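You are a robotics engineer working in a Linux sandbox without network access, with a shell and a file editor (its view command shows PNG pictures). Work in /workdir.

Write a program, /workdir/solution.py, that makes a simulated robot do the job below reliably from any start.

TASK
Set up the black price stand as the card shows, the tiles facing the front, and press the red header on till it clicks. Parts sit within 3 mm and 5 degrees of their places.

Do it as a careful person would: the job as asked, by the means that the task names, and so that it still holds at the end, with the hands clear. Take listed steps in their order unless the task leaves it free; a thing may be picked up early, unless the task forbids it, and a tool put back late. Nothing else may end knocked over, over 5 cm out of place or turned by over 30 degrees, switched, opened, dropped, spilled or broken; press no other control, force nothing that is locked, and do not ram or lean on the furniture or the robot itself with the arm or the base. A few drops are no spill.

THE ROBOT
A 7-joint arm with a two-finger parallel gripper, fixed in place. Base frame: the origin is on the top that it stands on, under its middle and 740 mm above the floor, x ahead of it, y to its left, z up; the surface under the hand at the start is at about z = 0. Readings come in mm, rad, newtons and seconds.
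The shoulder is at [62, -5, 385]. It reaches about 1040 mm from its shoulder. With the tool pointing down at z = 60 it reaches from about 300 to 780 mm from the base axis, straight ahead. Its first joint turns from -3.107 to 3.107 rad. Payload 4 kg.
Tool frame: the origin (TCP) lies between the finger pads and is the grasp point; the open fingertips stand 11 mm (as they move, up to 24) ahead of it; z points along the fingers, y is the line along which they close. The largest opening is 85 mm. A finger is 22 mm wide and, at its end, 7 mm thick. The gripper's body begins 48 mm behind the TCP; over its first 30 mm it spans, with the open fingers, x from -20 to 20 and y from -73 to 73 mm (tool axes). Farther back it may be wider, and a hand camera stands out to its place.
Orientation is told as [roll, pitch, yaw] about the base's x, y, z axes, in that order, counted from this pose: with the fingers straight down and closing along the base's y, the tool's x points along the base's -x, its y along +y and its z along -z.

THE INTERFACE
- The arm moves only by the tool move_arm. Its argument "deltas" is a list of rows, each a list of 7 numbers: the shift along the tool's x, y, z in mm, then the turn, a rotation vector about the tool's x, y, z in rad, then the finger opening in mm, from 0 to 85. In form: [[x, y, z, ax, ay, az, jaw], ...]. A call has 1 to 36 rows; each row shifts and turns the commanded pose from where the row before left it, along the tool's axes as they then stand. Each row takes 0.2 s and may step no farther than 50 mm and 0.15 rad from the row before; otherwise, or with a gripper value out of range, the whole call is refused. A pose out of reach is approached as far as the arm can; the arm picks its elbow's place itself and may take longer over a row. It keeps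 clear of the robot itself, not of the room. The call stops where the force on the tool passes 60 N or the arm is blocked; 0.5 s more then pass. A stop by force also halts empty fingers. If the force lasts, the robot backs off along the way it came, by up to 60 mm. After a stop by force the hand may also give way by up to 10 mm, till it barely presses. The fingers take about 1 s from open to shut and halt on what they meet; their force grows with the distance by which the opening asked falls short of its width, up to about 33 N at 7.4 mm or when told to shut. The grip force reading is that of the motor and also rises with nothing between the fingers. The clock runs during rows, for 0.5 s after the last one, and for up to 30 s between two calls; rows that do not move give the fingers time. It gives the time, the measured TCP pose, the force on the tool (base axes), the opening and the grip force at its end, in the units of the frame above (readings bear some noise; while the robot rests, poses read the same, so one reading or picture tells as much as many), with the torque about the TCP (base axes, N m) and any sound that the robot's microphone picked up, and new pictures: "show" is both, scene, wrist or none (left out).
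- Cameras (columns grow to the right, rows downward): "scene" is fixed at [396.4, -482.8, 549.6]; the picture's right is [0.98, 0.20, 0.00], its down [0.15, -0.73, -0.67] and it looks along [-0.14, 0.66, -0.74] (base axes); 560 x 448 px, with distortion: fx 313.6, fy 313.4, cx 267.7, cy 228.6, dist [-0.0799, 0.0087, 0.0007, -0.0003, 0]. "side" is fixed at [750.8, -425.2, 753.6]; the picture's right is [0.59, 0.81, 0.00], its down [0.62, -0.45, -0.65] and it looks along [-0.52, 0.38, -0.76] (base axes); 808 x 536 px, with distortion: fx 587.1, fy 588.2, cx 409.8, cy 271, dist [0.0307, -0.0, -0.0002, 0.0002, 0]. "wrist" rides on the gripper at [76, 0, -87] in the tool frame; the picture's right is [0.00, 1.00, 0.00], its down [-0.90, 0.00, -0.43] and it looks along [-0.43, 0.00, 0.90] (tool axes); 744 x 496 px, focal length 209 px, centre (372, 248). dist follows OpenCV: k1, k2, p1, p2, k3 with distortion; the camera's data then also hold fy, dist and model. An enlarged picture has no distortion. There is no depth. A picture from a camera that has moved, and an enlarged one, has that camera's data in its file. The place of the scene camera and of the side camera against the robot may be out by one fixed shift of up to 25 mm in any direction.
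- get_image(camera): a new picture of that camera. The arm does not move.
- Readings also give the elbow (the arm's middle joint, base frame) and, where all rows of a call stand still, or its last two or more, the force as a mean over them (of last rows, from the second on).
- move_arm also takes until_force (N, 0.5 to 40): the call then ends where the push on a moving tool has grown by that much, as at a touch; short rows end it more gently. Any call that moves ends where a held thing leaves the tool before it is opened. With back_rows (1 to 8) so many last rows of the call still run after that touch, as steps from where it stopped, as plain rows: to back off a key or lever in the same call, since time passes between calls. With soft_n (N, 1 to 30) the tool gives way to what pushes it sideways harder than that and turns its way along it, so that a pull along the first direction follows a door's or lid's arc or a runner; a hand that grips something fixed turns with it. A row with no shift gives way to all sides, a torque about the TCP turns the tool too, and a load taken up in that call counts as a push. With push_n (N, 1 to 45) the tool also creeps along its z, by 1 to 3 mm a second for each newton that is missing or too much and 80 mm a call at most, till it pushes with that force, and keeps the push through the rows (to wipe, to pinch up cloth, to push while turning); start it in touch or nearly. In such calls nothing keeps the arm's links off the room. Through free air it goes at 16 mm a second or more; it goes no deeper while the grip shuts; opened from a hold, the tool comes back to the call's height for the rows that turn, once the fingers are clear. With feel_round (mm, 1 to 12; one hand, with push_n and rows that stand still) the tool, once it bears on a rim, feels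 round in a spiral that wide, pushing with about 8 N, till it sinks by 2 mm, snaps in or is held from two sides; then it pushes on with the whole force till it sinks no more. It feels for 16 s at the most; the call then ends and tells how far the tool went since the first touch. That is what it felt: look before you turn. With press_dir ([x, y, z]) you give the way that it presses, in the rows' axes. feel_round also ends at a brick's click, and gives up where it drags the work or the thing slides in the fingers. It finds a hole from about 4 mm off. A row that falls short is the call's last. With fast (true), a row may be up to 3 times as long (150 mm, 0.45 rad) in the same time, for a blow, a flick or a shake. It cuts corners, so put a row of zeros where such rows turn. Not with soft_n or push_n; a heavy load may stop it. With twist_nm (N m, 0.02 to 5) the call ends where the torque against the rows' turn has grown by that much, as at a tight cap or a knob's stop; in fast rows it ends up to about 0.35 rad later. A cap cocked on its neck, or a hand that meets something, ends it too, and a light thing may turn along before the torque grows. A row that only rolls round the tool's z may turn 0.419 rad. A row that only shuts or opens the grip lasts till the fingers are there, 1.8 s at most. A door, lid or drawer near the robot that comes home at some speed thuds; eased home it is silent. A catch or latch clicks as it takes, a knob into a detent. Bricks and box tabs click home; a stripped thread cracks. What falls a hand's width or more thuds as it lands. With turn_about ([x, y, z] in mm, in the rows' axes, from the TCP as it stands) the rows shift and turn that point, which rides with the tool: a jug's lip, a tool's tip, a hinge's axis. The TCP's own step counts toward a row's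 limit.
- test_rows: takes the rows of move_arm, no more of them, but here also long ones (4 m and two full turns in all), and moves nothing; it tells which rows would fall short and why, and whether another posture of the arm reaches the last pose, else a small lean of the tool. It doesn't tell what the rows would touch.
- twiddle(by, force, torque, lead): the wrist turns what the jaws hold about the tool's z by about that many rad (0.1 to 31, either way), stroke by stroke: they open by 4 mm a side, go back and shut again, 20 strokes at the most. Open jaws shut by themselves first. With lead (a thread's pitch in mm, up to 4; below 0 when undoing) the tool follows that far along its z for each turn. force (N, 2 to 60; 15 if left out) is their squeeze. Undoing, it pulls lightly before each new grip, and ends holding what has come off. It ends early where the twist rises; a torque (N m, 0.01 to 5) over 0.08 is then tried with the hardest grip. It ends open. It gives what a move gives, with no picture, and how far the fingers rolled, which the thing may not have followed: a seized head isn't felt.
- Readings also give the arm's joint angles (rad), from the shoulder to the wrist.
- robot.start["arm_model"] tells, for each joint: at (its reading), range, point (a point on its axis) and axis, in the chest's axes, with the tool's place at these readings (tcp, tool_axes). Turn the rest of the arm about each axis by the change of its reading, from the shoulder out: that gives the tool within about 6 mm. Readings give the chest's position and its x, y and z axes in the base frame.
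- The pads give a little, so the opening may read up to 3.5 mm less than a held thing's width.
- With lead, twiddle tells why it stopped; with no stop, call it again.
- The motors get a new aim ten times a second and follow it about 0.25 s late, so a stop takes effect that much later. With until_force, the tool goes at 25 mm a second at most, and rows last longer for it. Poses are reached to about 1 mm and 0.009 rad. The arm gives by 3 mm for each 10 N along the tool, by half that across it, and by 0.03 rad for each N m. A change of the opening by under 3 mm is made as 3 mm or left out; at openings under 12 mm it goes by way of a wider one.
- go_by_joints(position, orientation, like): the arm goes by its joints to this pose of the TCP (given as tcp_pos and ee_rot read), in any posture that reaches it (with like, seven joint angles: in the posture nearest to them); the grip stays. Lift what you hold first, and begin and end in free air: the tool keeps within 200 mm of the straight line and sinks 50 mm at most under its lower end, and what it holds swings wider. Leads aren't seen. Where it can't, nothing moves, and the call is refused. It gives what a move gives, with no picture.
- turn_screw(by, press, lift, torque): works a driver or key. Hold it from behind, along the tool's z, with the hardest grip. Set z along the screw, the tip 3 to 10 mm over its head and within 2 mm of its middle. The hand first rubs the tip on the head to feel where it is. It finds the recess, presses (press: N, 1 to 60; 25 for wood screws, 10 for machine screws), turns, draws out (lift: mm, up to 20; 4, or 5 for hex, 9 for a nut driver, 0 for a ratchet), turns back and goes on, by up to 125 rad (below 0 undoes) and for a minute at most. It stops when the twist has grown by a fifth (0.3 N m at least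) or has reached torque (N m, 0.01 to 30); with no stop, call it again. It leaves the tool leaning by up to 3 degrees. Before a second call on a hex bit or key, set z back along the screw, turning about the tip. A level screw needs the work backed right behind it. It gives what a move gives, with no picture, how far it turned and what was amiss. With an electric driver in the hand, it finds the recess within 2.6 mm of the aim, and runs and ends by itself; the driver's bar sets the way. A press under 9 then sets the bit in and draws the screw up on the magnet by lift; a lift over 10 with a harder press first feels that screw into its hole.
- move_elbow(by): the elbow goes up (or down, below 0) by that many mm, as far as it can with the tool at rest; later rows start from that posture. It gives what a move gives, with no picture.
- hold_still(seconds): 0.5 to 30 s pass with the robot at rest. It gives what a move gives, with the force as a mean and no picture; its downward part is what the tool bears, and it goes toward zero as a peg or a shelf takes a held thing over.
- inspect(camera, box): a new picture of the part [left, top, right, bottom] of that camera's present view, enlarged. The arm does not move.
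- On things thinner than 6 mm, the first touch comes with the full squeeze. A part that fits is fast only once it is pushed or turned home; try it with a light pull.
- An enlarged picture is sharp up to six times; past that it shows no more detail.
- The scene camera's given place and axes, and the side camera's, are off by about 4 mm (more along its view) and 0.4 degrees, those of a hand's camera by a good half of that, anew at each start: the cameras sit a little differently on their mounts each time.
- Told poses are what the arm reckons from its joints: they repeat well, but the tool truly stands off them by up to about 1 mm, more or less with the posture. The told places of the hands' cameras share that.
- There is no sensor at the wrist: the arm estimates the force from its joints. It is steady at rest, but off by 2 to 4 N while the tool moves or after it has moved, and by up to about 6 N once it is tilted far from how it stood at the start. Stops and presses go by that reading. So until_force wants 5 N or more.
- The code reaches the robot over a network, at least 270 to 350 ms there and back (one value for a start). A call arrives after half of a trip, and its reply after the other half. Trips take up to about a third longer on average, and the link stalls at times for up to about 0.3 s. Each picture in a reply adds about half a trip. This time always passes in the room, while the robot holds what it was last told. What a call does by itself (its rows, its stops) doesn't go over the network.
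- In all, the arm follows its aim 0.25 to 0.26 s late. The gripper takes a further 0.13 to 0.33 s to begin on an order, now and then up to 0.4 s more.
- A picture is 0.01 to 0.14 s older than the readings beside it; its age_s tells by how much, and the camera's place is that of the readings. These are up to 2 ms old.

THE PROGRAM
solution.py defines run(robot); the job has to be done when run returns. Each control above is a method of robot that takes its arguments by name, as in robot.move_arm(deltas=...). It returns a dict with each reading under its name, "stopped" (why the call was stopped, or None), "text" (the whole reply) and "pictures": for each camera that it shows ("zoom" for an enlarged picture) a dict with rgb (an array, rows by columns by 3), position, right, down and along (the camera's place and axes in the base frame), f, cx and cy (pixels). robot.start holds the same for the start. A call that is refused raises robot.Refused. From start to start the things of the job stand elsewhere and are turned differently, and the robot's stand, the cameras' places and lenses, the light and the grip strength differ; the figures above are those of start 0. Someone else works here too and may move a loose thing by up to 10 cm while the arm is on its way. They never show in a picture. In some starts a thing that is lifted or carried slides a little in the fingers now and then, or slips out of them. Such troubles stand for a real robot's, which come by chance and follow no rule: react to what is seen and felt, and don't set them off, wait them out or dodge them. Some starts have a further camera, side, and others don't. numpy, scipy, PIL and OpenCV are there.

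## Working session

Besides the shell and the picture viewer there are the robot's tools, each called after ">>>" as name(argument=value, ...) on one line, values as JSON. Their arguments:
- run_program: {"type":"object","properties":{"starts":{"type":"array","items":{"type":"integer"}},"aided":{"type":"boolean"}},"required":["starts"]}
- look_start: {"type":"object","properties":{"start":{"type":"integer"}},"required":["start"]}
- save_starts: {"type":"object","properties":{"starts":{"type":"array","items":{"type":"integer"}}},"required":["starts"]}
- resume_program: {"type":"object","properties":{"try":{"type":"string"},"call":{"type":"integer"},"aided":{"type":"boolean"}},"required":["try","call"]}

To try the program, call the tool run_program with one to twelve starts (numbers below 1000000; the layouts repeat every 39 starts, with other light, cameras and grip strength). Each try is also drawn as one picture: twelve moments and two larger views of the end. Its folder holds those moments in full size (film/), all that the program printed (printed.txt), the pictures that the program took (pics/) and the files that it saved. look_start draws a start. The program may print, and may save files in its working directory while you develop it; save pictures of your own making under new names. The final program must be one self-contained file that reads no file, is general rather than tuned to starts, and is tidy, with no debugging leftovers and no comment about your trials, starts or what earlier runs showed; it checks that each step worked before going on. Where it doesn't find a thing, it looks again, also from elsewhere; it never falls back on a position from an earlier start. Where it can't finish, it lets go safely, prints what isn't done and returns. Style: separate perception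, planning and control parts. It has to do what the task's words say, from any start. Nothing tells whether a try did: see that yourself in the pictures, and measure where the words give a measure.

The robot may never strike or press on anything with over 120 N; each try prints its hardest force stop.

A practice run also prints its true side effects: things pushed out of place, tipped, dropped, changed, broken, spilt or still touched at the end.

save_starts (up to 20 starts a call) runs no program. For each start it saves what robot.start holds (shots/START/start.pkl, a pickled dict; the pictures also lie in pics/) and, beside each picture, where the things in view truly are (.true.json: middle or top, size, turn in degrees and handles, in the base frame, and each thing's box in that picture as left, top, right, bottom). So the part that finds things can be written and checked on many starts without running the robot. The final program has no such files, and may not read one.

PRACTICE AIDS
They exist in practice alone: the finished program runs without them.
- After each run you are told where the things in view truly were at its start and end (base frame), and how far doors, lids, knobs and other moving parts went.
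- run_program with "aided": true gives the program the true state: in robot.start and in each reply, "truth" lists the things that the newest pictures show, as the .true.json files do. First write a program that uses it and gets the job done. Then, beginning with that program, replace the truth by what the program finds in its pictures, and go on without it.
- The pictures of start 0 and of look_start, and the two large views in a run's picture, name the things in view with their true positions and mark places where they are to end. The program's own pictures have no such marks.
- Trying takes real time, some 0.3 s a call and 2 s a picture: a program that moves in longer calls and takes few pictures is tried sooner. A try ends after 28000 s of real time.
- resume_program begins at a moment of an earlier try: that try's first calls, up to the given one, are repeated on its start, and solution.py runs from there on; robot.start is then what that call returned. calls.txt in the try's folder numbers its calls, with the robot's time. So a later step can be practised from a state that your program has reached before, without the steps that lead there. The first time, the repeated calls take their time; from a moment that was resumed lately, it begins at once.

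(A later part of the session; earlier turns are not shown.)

```bash
cd /workdir && cat src/3_planning.py src/4_control.py
```

```text
# ======================================================================================
# Planning
# ======================================================================================

JAW_MARGIN = 16.0
BACK_OFF = frame(-75 * Z)
CARRY_HEIGHT = 105.0
REGRIP_COST, DEAD_END_COST = 6.0, 60.0
SAME_SIGN = 0.76


def lift_for(shape, pose):
    """How far a thing is lifted from this pose so that it clears the low things on the table."""
    return max(CARRY_HEIGHT - lowest(shape, pose), 35.0)


class Kinematics:
    """The arm's postures, worked out for many poses at a time."""

    SWIVELS = (0.0, 0.7, -0.7)
    WRIST = 310.0

    def __init__(self, start):
        model = start["arm_model"]
        chest = frame_of_axes(start["chest position"], *start["chest axes"])
        self.zero = np.array(model["at"])
        self.low, self.high = np.array(model["range"]).T
        self.points = carry(chest, np.array(model["point"]))[..., None]
        self.axes = unit(np.array(model["axis"]) @ chest[:3, :3].T)
        self.tool = chest @ frame_of_axes(model["tcp"], *model["tool_axes"])
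        self.tool[:3, :3] = Rotation.from_matrix(self.tool[:3, :3]).as_matrix()

    def forward(self, joints):
        """The tool's poses, its Jacobians (shifts count in wrist lengths) and the joints' places."""
        turns = (joints - self.zero)[..., None] * self.axes
        turns = Rotation.from_rotvec(turns.reshape(-1, 3)).as_matrix().reshape(-1, 7, 3, 3)
        links = np.tile(np.eye(4), (len(joints), 7, 1, 1))
        links[..., :3, :3], links[..., :3, 3:] = turns, self.points - turns @ self.points
        links = np.stack(list(itertools.accumulate(links.swapaxes(0, 1), np.matmul)), axis=1)
        tools = links[:, -1] @ self.tool
        axes = (links[..., :3, :3] @ self.axes[..., None])[..., 0]
        points = (links[..., :3, :3] @ self.points + links[..., :3, 3:])[..., 0]
        shifts = np.cross(axes, tools[:, None, :3, 3] - points) / self.WRIST
        return tools, np.concatenate([shifts, axes], axis=2).swapaxes(1, 2), points

    def poses(self, joints):
        return self.forward(np.atleast_2d(joints))[0]

    def solve(self, poses, joints, rounds=12, keep_swivel=False):
        """Postures near the given ones, and whether they reach the poses."""
        for _ in range(rounds):
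            tools, slopes, _ = self.forward(joints)
            turns = Rotation.from_matrix(poses[:, :3, :3] @ tools[:, :3, :3].swapaxes(1, 2))
            miss = np.hstack([(poses - tools)[:, :3, 3] / self.WRIST, turns.as_rotvec()])
            slopes[:, :, 2] *= not keep_swivel
            damped = slopes @ slopes.swapaxes(1, 2) + 1e-3 * np.eye(6)
            step = (slopes.swapaxes(1, 2) @ np.linalg.solve(damped, miss[..., None]))[..., 0]
            step /= np.maximum(np.abs(step).max(1, keepdims=True) / 0.6, 1)
            joints = np.clip(joints + step, self.low + 0.04, self.high - 0.04)
        return joints, np.linalg.norm(miss, axis=1) < 3e-3

    def seeds(self, poses, swivels):
        """Rough elbow-up postures."""
        wrists = poses[:, :3, 3] - self.WRIST * poses[:, :3, 2] - SHOULDER
        joints = np.tile([0.0, 0.6, 0.0, 1.6, 0.0, 0.9, 0.0], (len(poses), 1))
        joints[:, 0], joints[:, 2] = np.arctan2(wrists[:, 1], wrists[:, 0]) + 0.7 * swivels, swivels
        left = self.poses(joints)[:, :3, :3].swapaxes(1, 2) @ poses[:, :3, :3]
        roll = joints[:, 6] - np.arctan2(left[:, 1, 0] - left[:, 0, 1], left[:, 0, 0] + left[:, 1, 1])
        joints[:, 6] = (roll + np.pi) % (2 * np.pi) - np.pi
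        return joints

    def strain(self, joints):
        """How near a posture is to the joints' limits, to a stretched arm or to the robot's mast."""
        room = np.minimum(joints - self.low, self.high - joints)
        places = self.forward(joints)[2][:, 2:, :2]
        off_mast = np.linalg.norm(np.linspace(places[:, :-1], places[:, 1:], 4) - MAST, axis=-1).min((0, 2))
        return 2 * ramp(room, 0.35, 0.04).sum(1) + 3 * ramp(joints[:, 3], 0.8, 0.3) + 8 * ramp(off_mast, 175, 100)

    def chains(self, steps):
        """For poses (steps, rows, 4, 4) to be passed in turn: each row's cost and its postures."""
        count = steps.shape[1]
        steps = np.tile(steps, (1, len(self.SWIVELS), 1, 1))
        swivels = np.repeat(self.SWIVELS, count)
        joints = self.solve(steps[0], self.seeds(steps[0], swivels), keep_swivel=True)[0]
        costs, chain = np.abs(swivels), []
        for poses in steps:
            before = joints
            joints, reached = self.solve(poses, joints, 6)
            smooth = np.abs(joints - before).max(1) < 0.9
            costs = costs + np.where(reached & smooth, self.strain(joints) / len(steps), np.inf)
            chain.append(joints)
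        best = costs.reshape(-1, count).argmin(0) * count + np.arange(count)
        return costs[best], np.array(chain)[:, best]


@dataclass
class Grips:
    """Ways to hold a box-shaped thing between the pads, as tool poses in the thing's frame.
    Grips of one kind differ only in where the pads lie on it."""
    poses: np.ndarray
    widths: np.ndarray
    kinds: np.ndarray
    costs: np.ndarray

    @classmethod
    def only(cls, pose, width):
        return cls(pose[None], np.array([width]), np.zeros(1, int), np.zeros(1))

    def subset(self, rows):
        return Grips(self.poses[rows], self.widths[rows], self.kinds[rows], self.costs[rows])

    @classmethod
    def of(cls, shape, lens):
        half, corners = shape.solids.halves[0], shape.solids.corners()
        pad = np.array(list(itertools.product(np.arange(-10, 11, 4), [0], np.arange(-37, 0, 3))))
        found = []
        kinds = itertools.product(np.flatnonzero(half < 32), np.radians(np.arange(0, 360, 15)), (1, -1))
        for kind, (axis, angle, side) in enumerate(kinds):
            width, y = 2 * half[axis], side * np.eye(3)[axis]
            z = np.roll([0, np.cos(angle), np.sin(angle)], axis)
            tip = fingertip(width)
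            spots = [{0.0, *np.clip([room, -room], -30, 30), *np.clip([room, -room], -85, 85)}
                     for room in np.maximum(half - 15, 0) * (1 - np.abs(y))]
            for anchor, depth in itertools.product(itertools.product(*spots), (13, 8, 3, -2)):
                pose = frame_of_axes(anchor + (depth - tip) * z, np.cross(y, z), y, z)
                area = 12 * (np.abs(carry(pose, pad + tip * Z)) < half).all(1).sum()
                lever = np.linalg.norm(anchor)
                if area >= 120:
                    cost = 3 * ramp(area, 560, 120) + lever / 100 + 4 * ramp(lever, 35, 85) + width / 30
                    found.append((pose, width, kind, cost))
        grips = cls(*map(np.array, zip(*found)))
        for width in set(grips.widths):
            rows = grips.widths == width
            back = inverse(grips.poses[rows])
            in_tool = corners @ back[:, :3, :3].swapaxes(1, 2) + back[:, None, :3, 3]
            grips.costs[rows] += 2 * (lens.shows(in_tool, hand_boxes(width), 35).sum(1) < 2)
        eyes = (grips.poses @ lens.mount)[:, :3, 3]
        grips.costs += 4 * ramp(np.linalg.norm(np.maximum(np.abs(eyes) - half, 0), axis=1), 65, 35)
        return grips


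@dataclass
class Move:
    """One pick and place: the grip, where the thing is to go, and the postures over both ends."""
    cost: float
    grip: np.ndarray
    width: float
    goal: np.ndarray
    before_pick: np.ndarray
    before_place: np.ndarray


class Planner:
    def __init__(self, start, lens):
        self.kinematics, self.lens = Kinematics(start), lens
        self.grips = {shape: Grips.of(shape, lens) for shape in (TILE, HEADER)}
        self.failed_poses = []

    @staticmethod
    def obstacles(things):
        return sum((thing.boxes.grown(8 * (thing.shape is CARD)) for thing in things),
                   TABLE.at(frame(-Z)) + ROBOT_BASE.grown(3))

    @staticmethod
    def gaps(tools, carried, obstacles):
        return obstacles.clearance(tools[:, None] @ carried.frames, carried.halves)

    def chains(self, steps):
        """As the kinematics' chains, with a cost for poses like those at which the arm has failed."""
        costs, postures = self.kinematics.chains(steps)
        for pose in self.failed_poses:
            near = np.linalg.norm(steps[..., :3, 3] - pose[:3, 3], axis=-1) < 60
            alike = np.linalg.norm(steps[..., :3, :3] - pose[:3, :3], axis=(-1, -2)) < 0.45
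            costs = costs + 4 * (near & alike).any(0)
        return costs, postures

    # ---- Routes ----------------------------------------------------------------------

    def hops(self, start, end):
        """Postures from start to end, so close that the tool stays near each straight line."""
        places = self.kinematics.poses(np.linspace(start, end, 9))[:, :3, 3]
        bulge = np.linalg.norm(places - np.linspace(places[0], places[-1], 9), axis=1).max()
        if bulge < 120 and places[:, 2].min() > places[::8, 2].min() - 25:
            return [end]
        middle = (start + end) / 2
        return self.hops(start, middle) + self.hops(middle, end)

    def route(self, start, end, carried, obstacles):
        """The postures by which the hand, with what it carries, gets from start to end."""
        ends = np.array([start, end])
        tools = self.kinematics.poses(ends)
        end_gaps, ways = self.gaps(tools, carried, obstacles), [[start, end]]
        for height, back in itertools.product((180, 230, 300, 380, 460, 540), (0, 100)):
            away = tools @ frame(-back * Z)
            away[:, 2, 3] = np.maximum(away[:, 2, 3], height)
            one, two = self.kinematics.solve(away, ends)[0]
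            ways += [[start, one, end], [start, two, end], [start, one, two, end]]
        best, most_room = None, -12.0
        for way in ways:
            path = self.kinematics.poses(np.concatenate(
                [np.linspace(a, b, 8 + int(16 * np.abs(a - b).max())) for a, b in zip(way, way[1:])]))
            gone = np.linalg.norm(path[:, None, :3, 3] - tools[:, :3, 3], axis=2)
            gaps = self.gaps(path, carried, obstacles)
            room = (gaps - np.minimum((end_gaps - 3 + 0.1 * gone).min(1), 25)).min()
            if room > most_room and gaps.min() > min(end_gaps.min() - 1, 8):
                best, most_room = way, room
            if most_room > 0:
                break
        if best is None:
            raise Trouble("no free way for the arm")
        return [hop for a, b in zip(best, best[1:]) if np.abs(a - b).max() > 0.01 for hop in self.hops(a, b)]

    # ---- Viewpoints ------------------------------------------------------------------

    def overview(self, azimuth, joints):
        """Postures high over the table from which the camera looks all round."""
        azimuth = np.clip(azimuth, -2.2, 1.2)
        spot = SHOULDER[:2] + 380 * np.array([np.cos(azimuth), np.sin(azimuth)])
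        yaws = azimuth + np.pi + np.array([-2.1, 0, 2.1])
        poses = np.array([level(*spot, yaw, 420) @ POINTING_DOWN for yaw in yaws])
        postures = self.kinematics.chains(poses[None])[1][0]
        return min(postures, postures[::-1], key=lambda order: abs(order[0, 6] - joints[6]))

    def viewpoint(self, points, side, joints, hand, things):
        """A posture from which the camera sees the points well, from about the direction `side` + up."""
        middle = points.mean(0)
        poses = []
        for bearing, reach, height, (askew, lean) in itertools.product(
                np.arctan2(side[1], side[0]) + np.radians([0, 25, -25, 50, -50, 90, -90]), (100, 170, 240),
                (190, 260, 340), ((0, 0), (0.7, 0), (-0.7, 0), (1.4, 0), (-1.4, 0), (0, 0.4))):
            pose = level(0, 0, bearing + askew + np.pi, height) @ POINTING_DOWN @ frame(turn=-lean * Y)
            eye = middle[:2] + reach * np.array([np.cos(bearing), np.sin(bearing)])
            pose[:2, 3] = eye - (pose @ self.lens.mount)[:2, 3]
            poses.append(pose)
        poses = np.array(poses)
        poses = poses[self.gaps(poses, hand + HAND_CAMERA, self.obstacles(things)) > 35]
        if len(poses) == 0:
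            raise Trouble("no place to look from")
        eyes, back = (poses @ self.lens.mount)[:, :3, 3], inverse(poses)
        blockers = ROBOT_BASE + boxes_of(thing for thing in things if thing.shape is CARD)
        seen = self.lens.shows(points @ back[:, :3, :3].swapaxes(1, 2) + back[:, None, :3, 3], hand.grown(4))
        seen &= ~blockers.hide(points, eyes[:, None])
        wanted = unit(side + Z)
        costs, (postures,) = self.chains(poses[None])
        costs += 3 * ramp(self.gaps(poses, hand + HAND_CAMERA, ROBOT_BASE.grown(60)), 30, 0)
        costs += (8 * (1 - seen.mean(1)) + 8 * (1 - unit(eyes - middle) @ wanted)
                  + np.linalg.norm(eyes - middle, axis=1) / 250 + 0.1 * np.abs(postures - joints).max(1))
        if not np.isfinite(costs.min()):
            raise Trouble("no place to look from")
        return postures[costs.argmin()]

    # ---- Picking and placing ---------------------------------------------------------

    @staticmethod
    def stations(shape, pose, grips):
        """The tool backed off from the grip, at the grip, and lifted with the thing."""
        tools = pose @ grips
        return np.array([tools @ BACK_OFF, tools, raised(tools, lift_for(shape, pose))])

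    def crowding(self, shape, pose, grips, width, obstacles):
        """How tight it is for the hand at the thing, open and shut, on its way in and on its way up."""
        hand = hand_boxes(width + JAW_MARGIN) + HAND_CAMERA
        backed, tools, lifted = self.stations(shape, pose, grips)
        gaps = self.gaps(tools, hand, shape.solids.at(pose))
        hand += pad_boxes(width) + pad_boxes(width).at(HALF_TURN)
        gaps = np.minimum(gaps, self.gaps(tools, hand, obstacles))
        for end, share in itertools.product((backed, lifted), (0.25, 0.55, 1.0)):
            free = gaps > 2.5
            if free.any():
                gaps[free] = np.minimum(gaps[free], self.gaps((tools + share * (end - tools))[free], hand, obstacles))
        return np.where(gaps > 2.5, 3 * ramp(gaps, 8, 2.5), np.inf)

    def suitability(self, shape, pose, grips, obstacles):
        """What each grip costs with the thing at this pose: by its lean, by want of room and by the arm's strain."""
        tools = pose @ grips.poses
        lean = np.arccos(np.clip(-tools[:, 2, 2], -1, 1))
        low_camera = ramp(tools[:, 2, :3] @ self.lens.mount[:3, 3], 75, 25)
        costs = np.where(lean < 1.1, lean + 3 * lean ** 3 + low_camera, np.inf)
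        for width in set(grips.widths[np.isfinite(costs)]):
            rows = np.isfinite(costs) & (grips.widths == width)
            costs[rows] += self.crowding(shape, pose, grips.poses[rows], width, obstacles)
        rows = np.argsort(costs + grips.costs)[:np.isfinite(costs).sum()]
        if len(rows):
            _, best_of_kind, kinds = np.unique(grips.kinds[rows], return_index=True, return_inverse=True)
            costs[rows] += self.chains(self.stations(shape, pose, grips.poses[rows[best_of_kind]]))[0][kinds]
        return costs

    @staticmethod
    def free_spots(things, count=3):
        """Roomy spots of the table, between the robot and the things that stand on it."""
        outline = np.concatenate([boxes_of(things).corners()[:, :2], [(150, -100), (150, 100)]])
        hull = cv2.convexHull(outline.astype(np.float32))
        spots = np.array([(x, y, 0) for x in range(-200, 800, 30) for y in range(-700, 700, 30)
                          if cv2.pointPolygonTest(hull, (x, y), True) > 20])
        post = Boxes.spanning((0, 0, 0, 0, 0, 250))
        room = (boxes_of(things) + ROBOT_BASE).clearance(
            np.array([frame(spot) for spot in spots])[:, None] @ post.frames, post.halves, 140.0)
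        reach = np.linalg.norm((spots - SHOULDER)[:, :2], axis=1)
        costs = np.where(room > 35, np.abs(reach - 440) / 3 + np.abs(spots[:, 1]) / 20 - room, np.inf)
        chosen = []
        while len(chosen) < count and np.isfinite(costs.min()):
            chosen.append(spots[costs.argmin()])
            costs[np.linalg.norm(spots - chosen[-1], axis=1) < 100] = np.inf
        return chosen

    def destinations(self, shape, goals, others):
        """Ever more poses at which to put a thing down: the goals, then rests at one spot of the table after
        another. With them comes what it costs to get from each to a goal, in as many grips as that takes."""
        grips, obstacles = self.grips[shape], self.obstacles(others)
        poses, table = list(goals), []
        yield poses, np.zeros(len(poses))
        for spot in self.free_spots(others):
            rests = resting_poses(shape, spot)
            poses = poses + list(rests[self.gaps(rests, shape.solids, ROBOT_BASE + boxes_of(others)) > 20])
            table += [self.suitability(shape, pose, grips, obstacles) for pose in poses[len(table):]]
            is_goal = np.arange(len(poses)) < len(goals)
            putting, to_go = table * np.where(is_goal, 2, 1)[:, None], np.where(is_goal, 0, DEAD_END_COST)
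            for _ in range(3):
                onward = grips.costs + (putting + to_go[:, None]).min(0)
                to_go = np.minimum(to_go, REGRIP_COST + (table + onward).min(1))
            yield poses, to_go

    def next_move(self, thing, goals, others, held_in=None):
        """A move to one of the goals, or else to a rest on the table from which the thing can be taken in a
        better grip. `held_in` is the grip in which it is held already."""
        shape, obstacles = thing.shape, self.obstacles(others)
        grips = held_in or self.grips[shape]
        taking = 0.0 if held_in else grips.costs + self.suitability(shape, thing.pose, grips, obstacles)
        rows = np.flatnonzero(np.isfinite(taking + grips.costs))
        grips, taking, putting = grips.subset(rows), np.take(taking, rows), []
        for good_enough, (poses, to_go) in zip((REGRIP_COST + 4, 26, 34, np.inf), self.destinations(shape, goals, others)):
            putting += [self.suitability(shape, pose, grips, obstacles) * (2 if k < len(goals) else 1)
                        for k, pose in enumerate(poses) if k >= len(putting)]
            totals = taking + np.reshape(putting, (len(poses), len(rows))) + to_go[:, None]
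            if totals.min(initial=np.inf) < good_enough:
                break
        for choice in np.argsort(totals, axis=None)[:min(np.isfinite(totals).sum(), 30)]:
            goal, row = poses[choice // len(rows)], choice % len(rows)
            ends = (goal,) if held_in else (thing.pose, goal)
            strains, postures = self.chains(np.hstack([self.stations(shape, end, grips.poses[[row]]) for end in ends]))
            if np.isfinite(strains).all():
                return Move(totals.flat[choice], grips.poses[row], grips.widths[row], goal, postures[0, 0], postures[2, -1])
        raise Trouble(f"no way to {'set down' if held_in else 'take hold of'} the {thing.name}")

    def assignment(self, tiles, signs, stand, things):
        """For each sign a tile that shows it, as {tile: [its slot]}, the nearest to the robot first.
        None if a sign is on no tile."""
        grips, costs = self.grips[TILE], np.full((len(signs), len(tiles)), np.inf)
        for (i, sign), (j, tile) in itertools.product(enumerate(signs), enumerate(tiles)):
            alike = likeness(sign, tile.glyphs) if tile.glyphs else 0
            if alike > SAME_SIGN:
                obstacles = self.obstacles(thing for thing in things if thing is not tile)
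                moves = grips.costs + sum(self.suitability(TILE, pose, grips, obstacles)
                                          for pose in (tile.pose, stand.pose @ SLOTS[i]))
                costs[i, j] = min(moves.min(), 20) + 20 * (1 - alike)
        choices = min(itertools.permutations(range(len(tiles)), len(signs)),
                      key=lambda choice: costs[range(len(signs)), choice].sum())
        if not np.isfinite(costs[range(len(signs)), choices].sum()):
            return None
        chosen = [(tiles[choice], [slot]) for choice, slot in zip(choices, SLOTS)]
        return dict(sorted(chosen, key=lambda entry: np.linalg.norm((entry[0].place - SHOULDER)[:2])))

    def pressing(self, header, things):
        """A posture with the shut fingertips a little above the middle of the header."""
        leans = [0 * X] + [angle * axis for angle in (0.25, -0.25, 0.5, -0.5) for axis in (X, Y)]
        choices = list(itertools.product(leans, np.arange(4) * np.pi / 2))
        poses = np.array([header.pose @ frame(55 * Z, lean) @ frame(turn=yaw * Z) @ POINTING_DOWN
                          @ frame(-fingertip(0) * Z) for lean, yaw in choices])
        costs, (postures, _) = self.chains(np.array([poses, raised(poses, -45)]))
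        costs += [6 * np.linalg.norm(lean) + abs(np.sin(yaw)) for lean, yaw in choices]
        obstacles = self.obstacles(thing for thing in things if thing is not header)
        costs[self.gaps(raised(poses, -40), hand_boxes(0) + HAND_CAMERA, obstacles) < 10] = np.inf
        if not np.isfinite(costs.min()):
            raise Trouble("no way to press on the header")
        return postures[costs.argmin()]


def resting_poses(shape, spot):
    """A box-shaped thing on each face but its top, at eight yaws."""
    tips = [np.eye(4)] + [frame(turn=np.pi / 2 * axis) for axis in (Y, -Y, X, -X)]
    yaws = np.arange(8) * np.pi / 4
    return np.array([level(*spot[:2], yaw, -lowest(shape, tip)) @ tip for tip in tips for yaw in yaws])


# ======================================================================================
# Control
# ======================================================================================

class Arm:
    """The robot's calls, and what they last told."""

    def __init__(self, robot):
        self.robot, self.jaw, self.has_clicked = robot, 85.0, False
        self.note(robot.start)
        self.aim = self.pose
        self.lens = Lens(robot.start["pictures"]["wrist"], self.pose)

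    def note(self, reply):
        self.pose = frame(reply["tcp_pos"], Rotation.from_euler("xyz", reply["ee_rot"]).as_rotvec()) @ POINTING_DOWN
        self.joints = np.array(reply["joint angles"])
        self.opening, self.stopped = reply["gripper_width"], reply["stopped"]
        self.has_clicked |= any(word in str(reply.get("heard")) for word in ("snap", "click"))

    def call(self, name, **arguments):
        try:
            return getattr(self.robot, name)(**arguments)
        except self.robot.Refused as refusal:
            raise Refusal(f"{name} was refused: {refusal}") from None

    def go(self, posture, pose):
        """Goes by the joints to a posture, whose tool pose is `pose`."""
        angles = Rotation.from_matrix((pose @ POINTING_DOWN)[:3, :3]).as_euler("xyz")
        self.note(self.call("go_by_joints", position=pose[:3, 3].tolist(), orientation=angles.tolist(),
                            like=posture.tolist()))
        self.aim = self.pose if self.stopped else pose
        if apart(self.pose, pose)[0] > 8:
            raise Trouble(f"the arm stopped on its way: {self.stopped}")

    def move(self, target, step=20.0, **options):
        """Moves the tool on a straight line, in rows of about `step` mm."""
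        way = inverse(self.aim) @ target
        turn = Rotation.from_matrix(way[:3, :3]).as_rotvec()
        count = int(np.clip(np.ceil(max(np.linalg.norm(way[:3, 3]) / step, np.linalg.norm(turn) / 0.05)), 1, 36))
        rows = [[*Rotation.from_rotvec(-turn * k / count).apply(way[:3, 3] / count), *turn / count, self.jaw]
                for k in range(count)]
        self.note(self.call("move_arm", deltas=np.array(rows).tolist(), **options))
        self.aim = self.pose if self.stopped else target

    def feel_down(self, force):
        """Feels round on a rim till what is held sinks in."""
        self.note(self.call("move_arm", deltas=[[0, 0, 0, 0, 0, 0, self.jaw]] * 4, push_n=force, feel_round=4,
                            press_dir=(-self.aim[2, :3]).tolist()))
        self.aim = self.pose

    def set_jaw(self, opening):
        self.jaw = float(opening)
        self.note(self.call("move_arm", deltas=[[0, 0, 0, 0, 0, 0, self.jaw]]))

    def look(self, hand, points=None):
        """A view of the wrist camera: the whole, or enlarged on the given points."""
        if points is None:
            picture = self.call("get_image", camera="wrist")["pictures"]["wrist"]
        else:
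            pixels = np.clip(self.lens.pixels(carry(inverse(self.pose), points)), 0, self.lens.size)
            low, high = pixels.min(0), pixels.max(0)
            half = np.minimum(np.maximum((high - low) / 2 + 8, self.lens.size / 12), self.lens.size / 2)
            middle = np.clip((low + high) / 2, half, self.lens.size - half)
            box = [int(edge) for edge in (*middle - half, *middle + half)]
            picture = self.call("inspect", camera="wrist", box=box)["pictures"]["zoom"]
        view = View(picture, self.lens, hand)
        self.pose = view.tool
        return view
```

```bash
cd /workdir && cat src/5_job.py
```

```text
# ======================================================================================
# The job
# ======================================================================================

def between_pads(found, planned):
    """The grip as found, once the pads have squared the thing up and brought it to their middle."""
    slip = inverse(planned) @ found
    return planned @ frame(slip[:3, 3] * (1, 0, 1), Rotation.from_matrix(slip[:3, :3]).as_rotvec() * Y)


def heading(angle):
    return np.array([np.cos(angle), np.sin(angle), 0.0])


class Job:
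    ATTEMPTS = 12
    TOUCH = 10.0

    def __init__(self, robot):
        self.arm = Arm(robot)
        self.scene = Scene(self.arm.lens)
        self.planner = Planner(robot.start, self.arm.lens)
        camera = robot.start["pictures"]["scene"]
        aim = camera["position"] - camera["along"] * camera["position"][2] / camera["along"][2]
        self.azimuth = np.arctan2(*(aim - SHOULDER)[1::-1])
        self.held = self.grip = self.width = None
        self.seats, self.attempt = {}, 0

    # ---- Getting about and looking ---------------------------------------------------

    def hand(self):
        """The hand and what it holds, in the tool's frame."""
        boxes = hand_boxes(self.arm.opening)
        return boxes + self.held.shape.solids.at(inverse(self.grip)) if self.held else boxes

    def hop(self, posture):
        """Goes straight by the joints; in halves where the robot refuses the whole."""
        try:
            self.arm.go(posture, self.planner.kinematics.poses(posture)[0])
        except Refusal:
            if np.abs(posture - self.arm.joints).max() < 0.3:
                raise
            self.hop((self.arm.joints + posture) / 2)
            self.hop(posture)

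    def travel(self, posture):
        obstacles = self.planner.obstacles(self.scene.things)
        if not self.scene.card.is_found:
            obstacles += TABLE.at(frame(300 * Z))
        try:
            for hop in self.planner.route(self.arm.joints, posture, self.hand() + HAND_CAMERA, obstacles):
                self.hop(hop)
        except Trouble:
            self.check_hold()
            self.planner.failed_poses.append(self.planner.kinematics.poses(posture)[0])
            raise

    def creep(self, target, tolerance=3.0):
        """Moves on a straight line that should be free."""
        self.arm.move(target, until_force=self.TOUCH + 5 * bool(self.held))
        self.check_hold()
        if apart(self.arm.pose, target)[0] > tolerance:
            self.planner.failed_poses.append(target)
            raise Trouble(f"the hand fell short: {self.arm.stopped}")

    def rise(self, height):
        """Draws the hand out till it is that high: a load straight up, empty fingers along themselves."""
        way = Z if self.held else -self.arm.pose[:3, 2]
        if (missing := height - self.arm.pose[2, 3]) > 5:
            out = frame(min(missing, 60) * way) @ self.arm.pose
            self.arm.move(out, until_force=20)
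            self.arm.move(raised(self.arm.aim, min(height - out[2, 3], missing)), 30, until_force=20)

    def go_to_see(self, side, points):
        for tries_left in (2, 1, 0):
            try:
                return self.travel(self.planner.viewpoint(points, side, self.arm.joints, self.hand(), self.scene.things))
            except Trouble:
                if not tries_left or self.has_lost_hold():
                    raise

    def look(self, points=None):
        return self.arm.look(self.hand(), points)

    # ---- Finding things --------------------------------------------------------------

    def study(self, thing):
        """Looks at a thing from one side after another till it is read. False if it isn't there."""
        turns = (0, 0.5, -0.5) if thing.shape is CARD else (0, np.pi, 0.4, 0.4 + np.pi, -1.2, np.pi - 1.2)
        front = np.cross(thing.pose[:3, int(abs(thing.pose[2, 0]) > 0.7)], Z)
        views = []
        for turn in turns:
            side = heading(np.arctan2(front[1], front[0]) + turn + 0.3 * np.sin(2 * self.attempt))
            self.go_to_see(side * (0.9 if len(views) < 2 else 1.4), self.scene.outline(thing))
            views.append(self.look(self.scene.outline(thing)))
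            if len(views) > 1 or thing.shape is CARD:
                if not self.scene.settle(thing, views):
                    return False
                self.scene.read(thing, views)
                if thing.is_read:
                    return True
        return thing.shape not in (CARD, STAND)

    def find(self, thing, candidates):
        """Tries the likeliest poses for a thing. True if it is at one of them."""
        last = thing.pose
        for pose in candidates[:3]:
            self.scene.put(thing, pose)
            thing.is_found, thing.is_read = True, False
            if not self.seats:
                self.scene.forget_signs(thing)
            try:
                if self.study(thing):
                    return True
            except Trouble as trouble:
                self.recover(trouble)
        self.scene.put(thing, last)
        thing.is_found = False
        return False

    def survey(self):
        """Looks all round from high up, and finds and reads the card and the things on the table."""
        if not self.scene.card.is_found:
            self.arm.move(raised(self.arm.pose, max(400 - self.arm.pose[2, 3], 0)), 30)
        views = []
        for posture in self.planner.overview(self.azimuth + (0, 0.6, -0.6, 1.2, -1.2)[self.attempt % 5], self.arm.joints):
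            self.travel(posture)
            views.append(self.look())
        search = Search(views, self.arm.pose[:3, 3], 600, 6, ROBOT_BASE)
        for thing in self.scene.missing:
            if thing.shape is CARD or self.scene.card.is_found:
                self.find(thing, self.scene.standing_candidates(thing, search))
        if self.scene.missing:
            raise Trouble(f"the {self.scene.missing[0].name} was not found")
        return True

    def find_again(self, thing):
        """Searches from three sides round the place where a thing was last, then farther afield."""
        half = 130 if thing.shape is TILE else 230
        area = Boxes.spanning((-half, half, -half, half, -4, half + 20))
        place = thing.place * (1, 1, 0)
        for middles in ([place], [place + 190 * heading(k * np.pi / 3) for k in range(6)]):
            patches = [middle + SIGNS * (half, half, 0) for middle in middles]
            views = []
            for k in range(3):
                self.go_to_see(0.5 * heading(self.azimuth + 2.1 * k + self.attempt), np.concatenate(patches))
                views.append([self.look(patch) for patch in patches])
            for middle, its_views in zip(middles, zip(*views)):
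                if thing.shape in (TILE, HEADER):
                    candidates = self.scene.tumbled_candidates(thing, its_views, area.at(frame(middle)))
                else:
                    search = Search(its_views, middle, 130, 4, ROBOT_BASE + self.scene.card.boxes)
                    candidates = self.scene.standing_candidates(thing, search)
                if self.find(thing, candidates):
                    return
        raise Trouble(f"the {thing.name} was not found again")

    def confirm(self, *things):
        """Measures things once more from where the hand is, and gives the view."""
        view = self.look(self.scene.outline(things[0]))
        for thing in things:
            if not self.scene.confirm(thing, view):
                thing.lose()
                raise Trouble(f"the {thing.name} is not where it was")
        return view

    # ---- Picking and placing ---------------------------------------------------------

    def has_lost_hold(self):
        return self.held is not None and self.arm.opening < self.width - 5

    def check_hold(self):
        if self.has_lost_hold():
            raise Trouble(f"the {self.held.name} slipped out of the fingers") from None

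    def pick(self, thing, move):
        self.arm.set_jaw(min(move.width + JAW_MARGIN, 85))
        self.travel(move.before_pick)
        for distance in (30, 0):
            self.confirm(*filter(None, (thing.carrier, thing)))
            self.creep(thing.pose @ move.grip @ frame(-distance * Z))
        self.arm.set_jaw(0)
        thing.lose()
        if abs(self.arm.opening - move.width) > 4:
            raise Trouble(f"the fingers did not shut on the {thing.name}")
        self.held, self.width = thing, move.width
        self.grip = between_pads(inverse(thing.pose) @ self.arm.pose, move.grip)
        self.creep(raised(self.arm.aim, lift_for(thing.shape, thing.pose)))

    def measure_grip(self):
        """Looks how the held thing now sits in the fingers."""
        thing = self.held
        thing.pose = self.arm.pose @ inverse(self.grip)
        view = self.arm.look(hand_boxes(self.arm.opening), thing.boxes.grown(15).corners())
        self.grip = inverse(self.scene.in_hand(thing, view)) @ view.tool

    def height_over(self, goal):
        self.check_hold()
        return (self.arm.pose @ inverse(self.grip) - goal)[2, 3]

    def place(self, goals):
        """Puts the held thing at one of the goals, or else on the table."""
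        thing, stand = self.held, self.scene.stand
        self.measure_grip()
        move = self.planner.next_move(thing, goals, self.scene.things, Grips.only(self.grip, self.width))
        self.travel(move.before_place)
        self.measure_grip()
        carrier = stand if lowest(thing.shape, move.goal) > 5 else None
        goal, seat = move.goal, inverse(stand.pose) @ move.goal
        for height in (22, 20):
            if carrier:
                self.confirm(carrier)
                goal = carrier.pose @ seat
            self.creep(raised(goal, height) @ self.grip)
        self.arm.move(raised(goal, -13) @ self.grip, 1.5, until_force=self.TOUCH)
        if carrier and self.height_over(goal) > 7:
            self.arm.feel_down(self.TOUCH)
        if not -11.5 < self.height_over(goal) < 7:
            raise Trouble(f"the {thing.name} did not come to rest in its place")
        thing.pose, thing.carrier = goal, carrier
        self.release()
        self.confirm(*filter(None, (carrier, thing)))

    def release(self):
        self.arm.set_jaw(min(self.width + JAW_MARGIN, 85))
        self.held.is_found, self.held = True, None
        self.creep(self.arm.aim @ BACK_OFF, tolerance=10.0)

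    def recover(self, trouble):
        """After a trouble: gets the hand into free air, and looks which things have gone from their places."""
        print(f"Trying again, as {trouble}.")
        if self.has_lost_hold():
            self.held.pose, self.held = self.arm.pose @ inverse(self.grip), None
        if self.held is None and self.arm.jaw == 0:
            self.arm.set_jaw(np.clip(self.arm.opening + 10, 30, 85))
        self.rise(150 + 15 * self.attempt)
        view = self.look()
        for thing in self.scene.things:
            if thing.shape is not CARD and not thing.carrier and self.scene.has_gone(thing, view):
                thing.is_found = False

    def persist(self, step, *arguments):
        """Repeats a step till it tells that it is done, finding lost things again on the way."""
        reason = "a step kept failing"
        for self.attempt in range(self.ATTEMPTS):
            try:
                while self.seats and (lost := [thing for thing in self.scene.missing if thing is not self.held]):
                    self.find_again(lost[0])
                if step(*arguments):
                    return
            except Trouble as trouble:
                reason = str(trouble)
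                self.recover(trouble)
        raise Trouble(reason)

    # ---- The steps -------------------------------------------------------------------

    def plan(self):
        """Reads the card and the tiles, and chooses the tile for each slot."""
        scene = self.scene
        self.survey()
        self.seats = self.planner.assignment(scene.tiles, scene.card.glyphs, scene.stand, scene.things) or {}
        if not self.seats:
            for thing in (scene.card, *scene.holders):
                thing.is_found = False
            raise Trouble("not every sign of the card was found on a tile")
        return True

    def seat_of(self, thing):
        """The seat on the stand in which a thing sits the right way round, or None."""
        for seat in self.seats.get(thing, ()):
            distance, angle = apart(thing.pose, self.scene.stand.pose @ seat)
            if thing.is_found and thing.is_read and distance < 3 and angle < 0.07:
                return seat
        return None

    def is_seated(self, thing):
        return self.seat_of(thing) is not None

    def deliver(self, thing):
        """Takes a thing one move nearer to its seat on the stand; one that can't be read where it
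        lies goes to the open table first."""
        stand = self.scene.stand
        goals = [stand.pose @ seat for seat in self.seats[thing] if thing.is_read]
        if self.held is None and not self.is_seated(thing):
            self.pick(thing, self.planner.next_move(thing, goals, self.scene.others(thing)))
        if self.held:
            self.place(goals)
            thing.is_found = thing.is_read or self.study(thing)
        if self.is_seated(thing):
            thing.pose, thing.carrier = stand.pose @ self.seat_of(thing), stand
        return self.is_seated(thing)

    def proofread(self, *parts):
        """Looks at the stand from the front. True if these parts sit right and all tiles show their signs."""
        stand = self.scene.stand
        self.go_to_see(-stand.pose[:3, 1], self.scene.outline(stand))
        view = self.confirm(stand, *parts)
        for tile in self.seats:
            if tile.shape is TILE:
                self.scene.read(tile, [view])
        return all(map(self.is_seated, self.seats))

    def press(self):
        """Presses on the middle of the header with the shut fingers and listens for the click."""
        header = self.scene.header
        if self.deliver(header) and not self.arm.has_clicked:
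            self.arm.set_jaw(0)
            self.travel(self.planner.pressing(header, self.scene.things))
            self.confirm(self.scene.stand, header)
            above = self.arm.aim
            self.creep(raised(above, -25))
            for force in (30, 40):
                if not self.arm.has_clicked:
                    self.arm.move(raised(above, -62), 1.5, until_force=force)
                    self.arm.move(raised(above, -30))
            self.arm.move(above)
            if not self.arm.has_clicked:
                header.lose()
                raise Trouble("the header did not click")
        return self.is_seated(header)

    def work(self):
        self.persist(self.plan)
        for _ in range(3):
            for tile in self.seats:
                self.persist(self.deliver, tile)
            try:
                if self.proofread(*self.seats):
                    break
            except Trouble as trouble:
                self.recover(trouble)
        else:
            raise Trouble("the tiles would not stay as the card shows them")
        self.seats[self.scene.header] = [HEADER_SEAT, HEADER_SEAT @ HALF_TURN]
        self.arm.has_clicked = False
        self.persist(self.press)
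        self.arm.set_jaw(85)
        self.persist(self.proofread, self.scene.header)

    def withdraw(self):
        """Sets down what is still held, on a free spot or else right below, and takes the hand clear."""
        with suppress(Trouble):
            if self.held and not self.has_lost_hold():
                self.place([])
        with suppress(Trouble):
            if self.held and not self.has_lost_hold():
                self.arm.move(raised(self.arm.pose, -self.arm.pose[2, 3]), until_force=self.TOUCH)
                self.release()
        with suppress(Trouble):
            self.rise(180)

    def undone(self):
        tiles = sum(self.is_seated(thing) for thing in self.seats if thing.shape is TILE)
        is_on = self.is_seated(self.scene.header) and self.arm.has_clicked
        return f"{len(SLOTS) - tiles} of the tiles still to be set, the header {'is' if is_on else 'not'} pressed on"


def run(robot):
    job = Job(robot)
    try:
        job.work()
        print("The price stand is set up as the card shows, and the header has clicked on.")
    except Trouble as trouble:
        job.withdraw()
        print(f"Stopped, as {trouble}: {job.undone()}.")
```

```bash
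cd /workdir && cp -r src old/src_v4 && cat dev/edit.py && cat dev/t_card.py | head -60 && cat dev/recorder.py
```

```text
def sub(path, pairs):
    path='/workdir/src/'+path; s=open(path).read()
    for a,b in pairs:
        assert s.count(a)==1,(path,a,s.count(a))
        s=s.replace(a,b)
    open(path,'w').write(s)
def between(path,a,b,new):
    path='/workdir/src/'+path; s=open(path).read(); i=s.index(a); j=s.index(b,i) if b else len(s)
    open(path,'w').write(s[:i]+new+s[j:])
G,P,L,C,J='1_geometry.py','2_perception.py','3_planning.py','4_control.py','5_job.py'
from survey import *
def one(run):
    out=[]
    for e in events(run):
        if e['shape']=='card' and e['kind']=='settle' and len(e['ns'])==1 and e['truth']:
            t=[t for t in e['truth'] if 'card' in t['name']]
            if not t or np.linalg.norm(e['pose'][:2,3]-t[0]['centre'][:2])>30: continue
            v=view_of(run,e); S,me=scene_of(e,v.lens)
            rng=np.random.default_rng(e['n'])
            for k in range(4):
                pose=e['pose']@level(*(rng.normal(0,1,3)*[5,5,0.01]*(k>0)))
                row=[]
                for slack,reaches in VAR:
                    f=S.fit(me,pose,[v],slack,reaches)
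                    ex=(f.pose[:2,3]-t[0]['centre'][:2])@f.pose[:2,0]
                    row.append((ex,f.match,all(Reader([v],Boxes()).card_signs(f.pose))))
                out.append((run[-12:],e['n'],k,np.array(row)))
    return out
VAR=[(AS_IT_SEEMS,(25,15,10,5,3,1.5)),(AS_IT_SEEMS,(15,10,5,3,1.5)),(AS_IT_SEEMS,(18,18,10,5,3,1.5)),(AS_IT_SEEMS,(10,10,5,3,1.5))]
if __name__=='__main__':
    cv2.setNumThreads(1)
    with Pool(2) as p: O=sum(p.map(one,runs(sys.argv[1].split(','))),[])
    A=np.array([o[3] for o in O]); print(A.shape,'read',A[:,:,2].mean(0),'match',np.percentile(A[:,:,1],[2,10,50],axis=0))
    best=A[np.arange(len(A)),A[:,:,1].argmax(1)]; print('best of all',best[:,2].mean())
    for o in O:
        if not o[3][:,2].all(): print(o[0],o[1],o[2],o[3][:,0],o[3][:,1],o[3][:,2])


# ---------------- dev only: tracing ----------------
import pickle as _pickle, time as _time, traceback as _tb
np.set_printoptions(precision=2, suppress=True, linewidth=200)
_LOG = open("trace.txt", "w") if __name__ != "solution" else None
_REC = dict(events=[]); _TRUTH = {}; _N = [0]
def _say(*a):
    if _LOG: print(f"[{_N[0]:3d}]", *a, file=_LOG, flush=True)
def _p(pose):
    return "(%.1f %.1f %.1f y%.1f t%.1f)" % (*pose[:3, 3], np.degrees(np.arctan2(pose[1, 0], pose[0, 0])), np.degrees(np.arccos(np.clip(pose[2, 2], -1, 1))))
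def _near(pose, shape):
    best = None
    c = carry(pose, np.array([0, 0, {STAND: 42, HOLDER: 9}.get(shape, 0)], float))
    key = {STAND: "stand", HOLDER: "holder", HEADER: "header", CARD: "card"}.get(shape, " tile")
    for t in _TRUTH.get("now") or []:
        if key in t["name"] and "centre" in t:
            d = c - t["centre"]
            if best is None or np.linalg.norm(d) < np.linalg.norm(best[0]): best = d, t
    if best is None: return ""
    d, t = best
    return "err[%.1f %.1f %.1f y%.1f tilt%s]" % (*(d @ level(0, 0, np.radians(t["yaw"]))[:3, :3]), (np.degrees(np.arctan2(pose[1, 0], pose[0, 0])) - t["yaw"] + 90) % 180 - 90, t.get("tilt"))
def _kind(shape):
    return {STAND: "stand", HOLDER: "holder", HEADER: "header", CARD: "card", TILE: "tile"}.get(shape, "?")
def _wrap(cls, name, after=None, before=None):
    raw = cls.__dict__[name]; f = getattr(cls, name)
    def g(*a, **k):
        if before: before(*a, **k)
        r = f(*a, **k)
        if after: after(r, *a, **k)
        return r
    setattr(cls, name, staticmethod(g) if isinstance(raw, staticmethod) else g)
_LAST = {}
_align = align
def align(fits, reaches, lens=None):
    _align(fits, reaches, lens); _LAST["fit"] = fits[-1]
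def _fit():
    f = _LAST["fit"]; return "m%.2f/%d tw%s" % (f.match, f.seen, np.r_[f.twist[:3], np.degrees(f.twist[3:])])
def _call_after(r, self, name, **k):
    _N[0] += 1
    if r.get("truth"): _TRUTH["now"] = r["truth"]
    if name in ("get_image", "inspect"): return
    _say("   ", name, {a: b for a, b in k.items() if a not in ("deltas", "like", "position", "orientation")}, np.array(r["tcp_pos"]), "F", np.array(r["force"]), "w", r["gripper_width"], "STOP " + str(r["stopped"]) if r["stopped"] else "", "HEARD " + str(r["heard"]) if r.get("heard") else "")
def _ev(kind, thing, views, **more):
    _REC["events"].append(dict(n=_N[0], kind=kind, shape=_kind(thing.shape), pose=thing.pose.copy(), truth=_TRUTH.get("now"), tools=[v.tool for v in views], **more))
_wrap(Arm, "call", _call_after)
def _aimed(r, a, *x, **k):
    t = x[1] if len(x) > 1 and np.ndim(x[1]) == 2 else x[0]
    _say("        off", (a.pose - t)[:3, 3], np.degrees(Rotation.from_matrix(a.pose[:3, :3] @ t[:3, :3].T).as_rotvec()))
_wrap(Arm, "go", _aimed); _wrap(Arm, "move", _aimed)
def _things(s, t): return [(_kind(o.shape), o.pose, o is t, o.carrier is t) for o in s.everything if o in s.things or o is t or o.carrier is t]
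def _hand(): j = _JOB[0]; return dict(lens=j.scene.lens.twist, opening=j.arm.opening, grip=j.grip, held=j.held and _kind(j.held.shape))
_wrap(Scene, "standing_candidates", lambda r, s, t, se: _say("candidates", t.name, " ".join(_p(p) for p in r[:4])))
def _tumbled(r, s, t, v, area):
    _say("tumbled", t.name, " ".join(_p(p) + _near(p, t.shape) for p in r[:3]))
    _ev("tumbled", t, v, ns=[x.n for x in v], area=(area.frames, area.halves), things=_things(s, t), found=r, **_hand())
_wrap(Scene, "tumbled_candidates", _tumbled)
_wrap(Arm, "look", lambda v, *a: setattr(v, "n", _N[0]))
_wrap(Scene, "settle", lambda r, s, t, v: _say("settle", t.name, r, _p(t.pose), _fit(), _near(t.pose, t.shape), "lens", s.lens.twist[:3], np.degrees(s.lens.twist[3:])),
      lambda s, t, v: _ev("settle", t, v, ns=[x.n for x in v], things=_things(s, t), **_hand()))
_wrap(Scene, "confirm", lambda r, s, t, v: _say("confirm", t.name, r, _p(t.pose), _fit(), _near(t.pose, t.shape)),
      lambda s, t, v: _ev("confirm", t, [v], things=_things(s, t), **_hand()))
_wrap(Scene, "has_gone", lambda r, s, t, v: r and _say("GONE", t.name, _fit()))
def _inhand(r, s, t, v):
    d = inverse(t.pose) @ r
    _say("in_hand", t.name, "moved", t.pose[:3, :3].T @ (r - t.pose)[:3, 3], "%.1f" % np.degrees(apart(t.pose, r)[1]), "wide:", _fit(), _near(r, t.shape))
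_wrap(Scene, "in_hand", _inhand, lambda s, t, v: _ev("in_hand", t, [v], things=_things(s, t), **{**_hand(), "held": None}))
_wrap(Scene, "read", lambda r, s, t, v: (t.carrier and t.carrier.shape is HOLDER) or _say("read", t.name, t.is_read, _p(t.pose)))
_wrap(Reader, "right_way_round", lambda r, s, t: t.shape is TILE and t.glyphs and _say("   evidence", np.array([s.evidence(t, t.pose @ frame(turn=np.pi * a)) for a in (0 * X, X, Y, Z)])))
_wrap(Planner, "next_move", lambda m, s, t, *a: _say("move" if len(a) < 3 else "  put", t.name, _p(t.pose), "->", _p(m.goal), "cost %.1f w%d" % (m.cost, m.width), "lean %.0f/%.0f" % tuple(np.degrees(np.arccos(np.clip(-(p @ m.grip)[2, 2], -1, 1))) for p in (t.pose, m.goal)), "grip", m.grip[:3, 3]))
_wrap(Planner, "assignment", lambda r, s, tiles, signs, *a: _say("likeness", [sorted((round(float(likeness(g, t.glyphs)), 2) if t.glyphs else 0 for t in tiles), reverse=True)[:3] for g in signs]))
_JOB = []
_wrap(Job, "__init__", lambda r, j, robot: _JOB.append(j))
_wrap(Job, "recover", None, lambda j, t: _say("RECOVER", t))
def _verdict():
    T = _TRUTH.get("now") or []
    st = [t for t in T if "stand" in t["name"]]
    if not st: return ""
    back, worst = inverse(level(*st[0]["centre"][:2], np.radians(st[0]["yaw"]))), []
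    for word, seat in zip(("currency", "two", "six", "two", "header"), SLOTS + [HEADER_SEAT]):
        es = [(np.linalg.norm(carry(back, np.array(t["centre"])) - seat[:3, 3]), abs((t["yaw"] - st[0]["yaw"] + (90 if word == "header" else 180)) % (180 if word == "header" else 360) - (90 if word == "header" else 180)), t.get("tilt", 0)) for t in T if word in t["name"]]
        worst.append(min(es) if es else (99, 99, 99))
    w = np.max(worst, axis=0)
    return ("GOOD" if w[0] < 3 and w[1] < 5 and w[2] < 5 else "BAD") + " %.1f mm %.0f deg" % (w[0], max(w[1:]))
_run = run
def run(robot):
    t = _time.process_time()
    try:
        _run(robot)
    finally:
        import resource; print("calls", _N[0], "cpu %.0f" % (_time.process_time() - t), "MB", resource.getrusage(0).ru_maxrss // 1024, _verdict())
        _pickle.dump(_REC, open("rec.pkl", "wb"))
```

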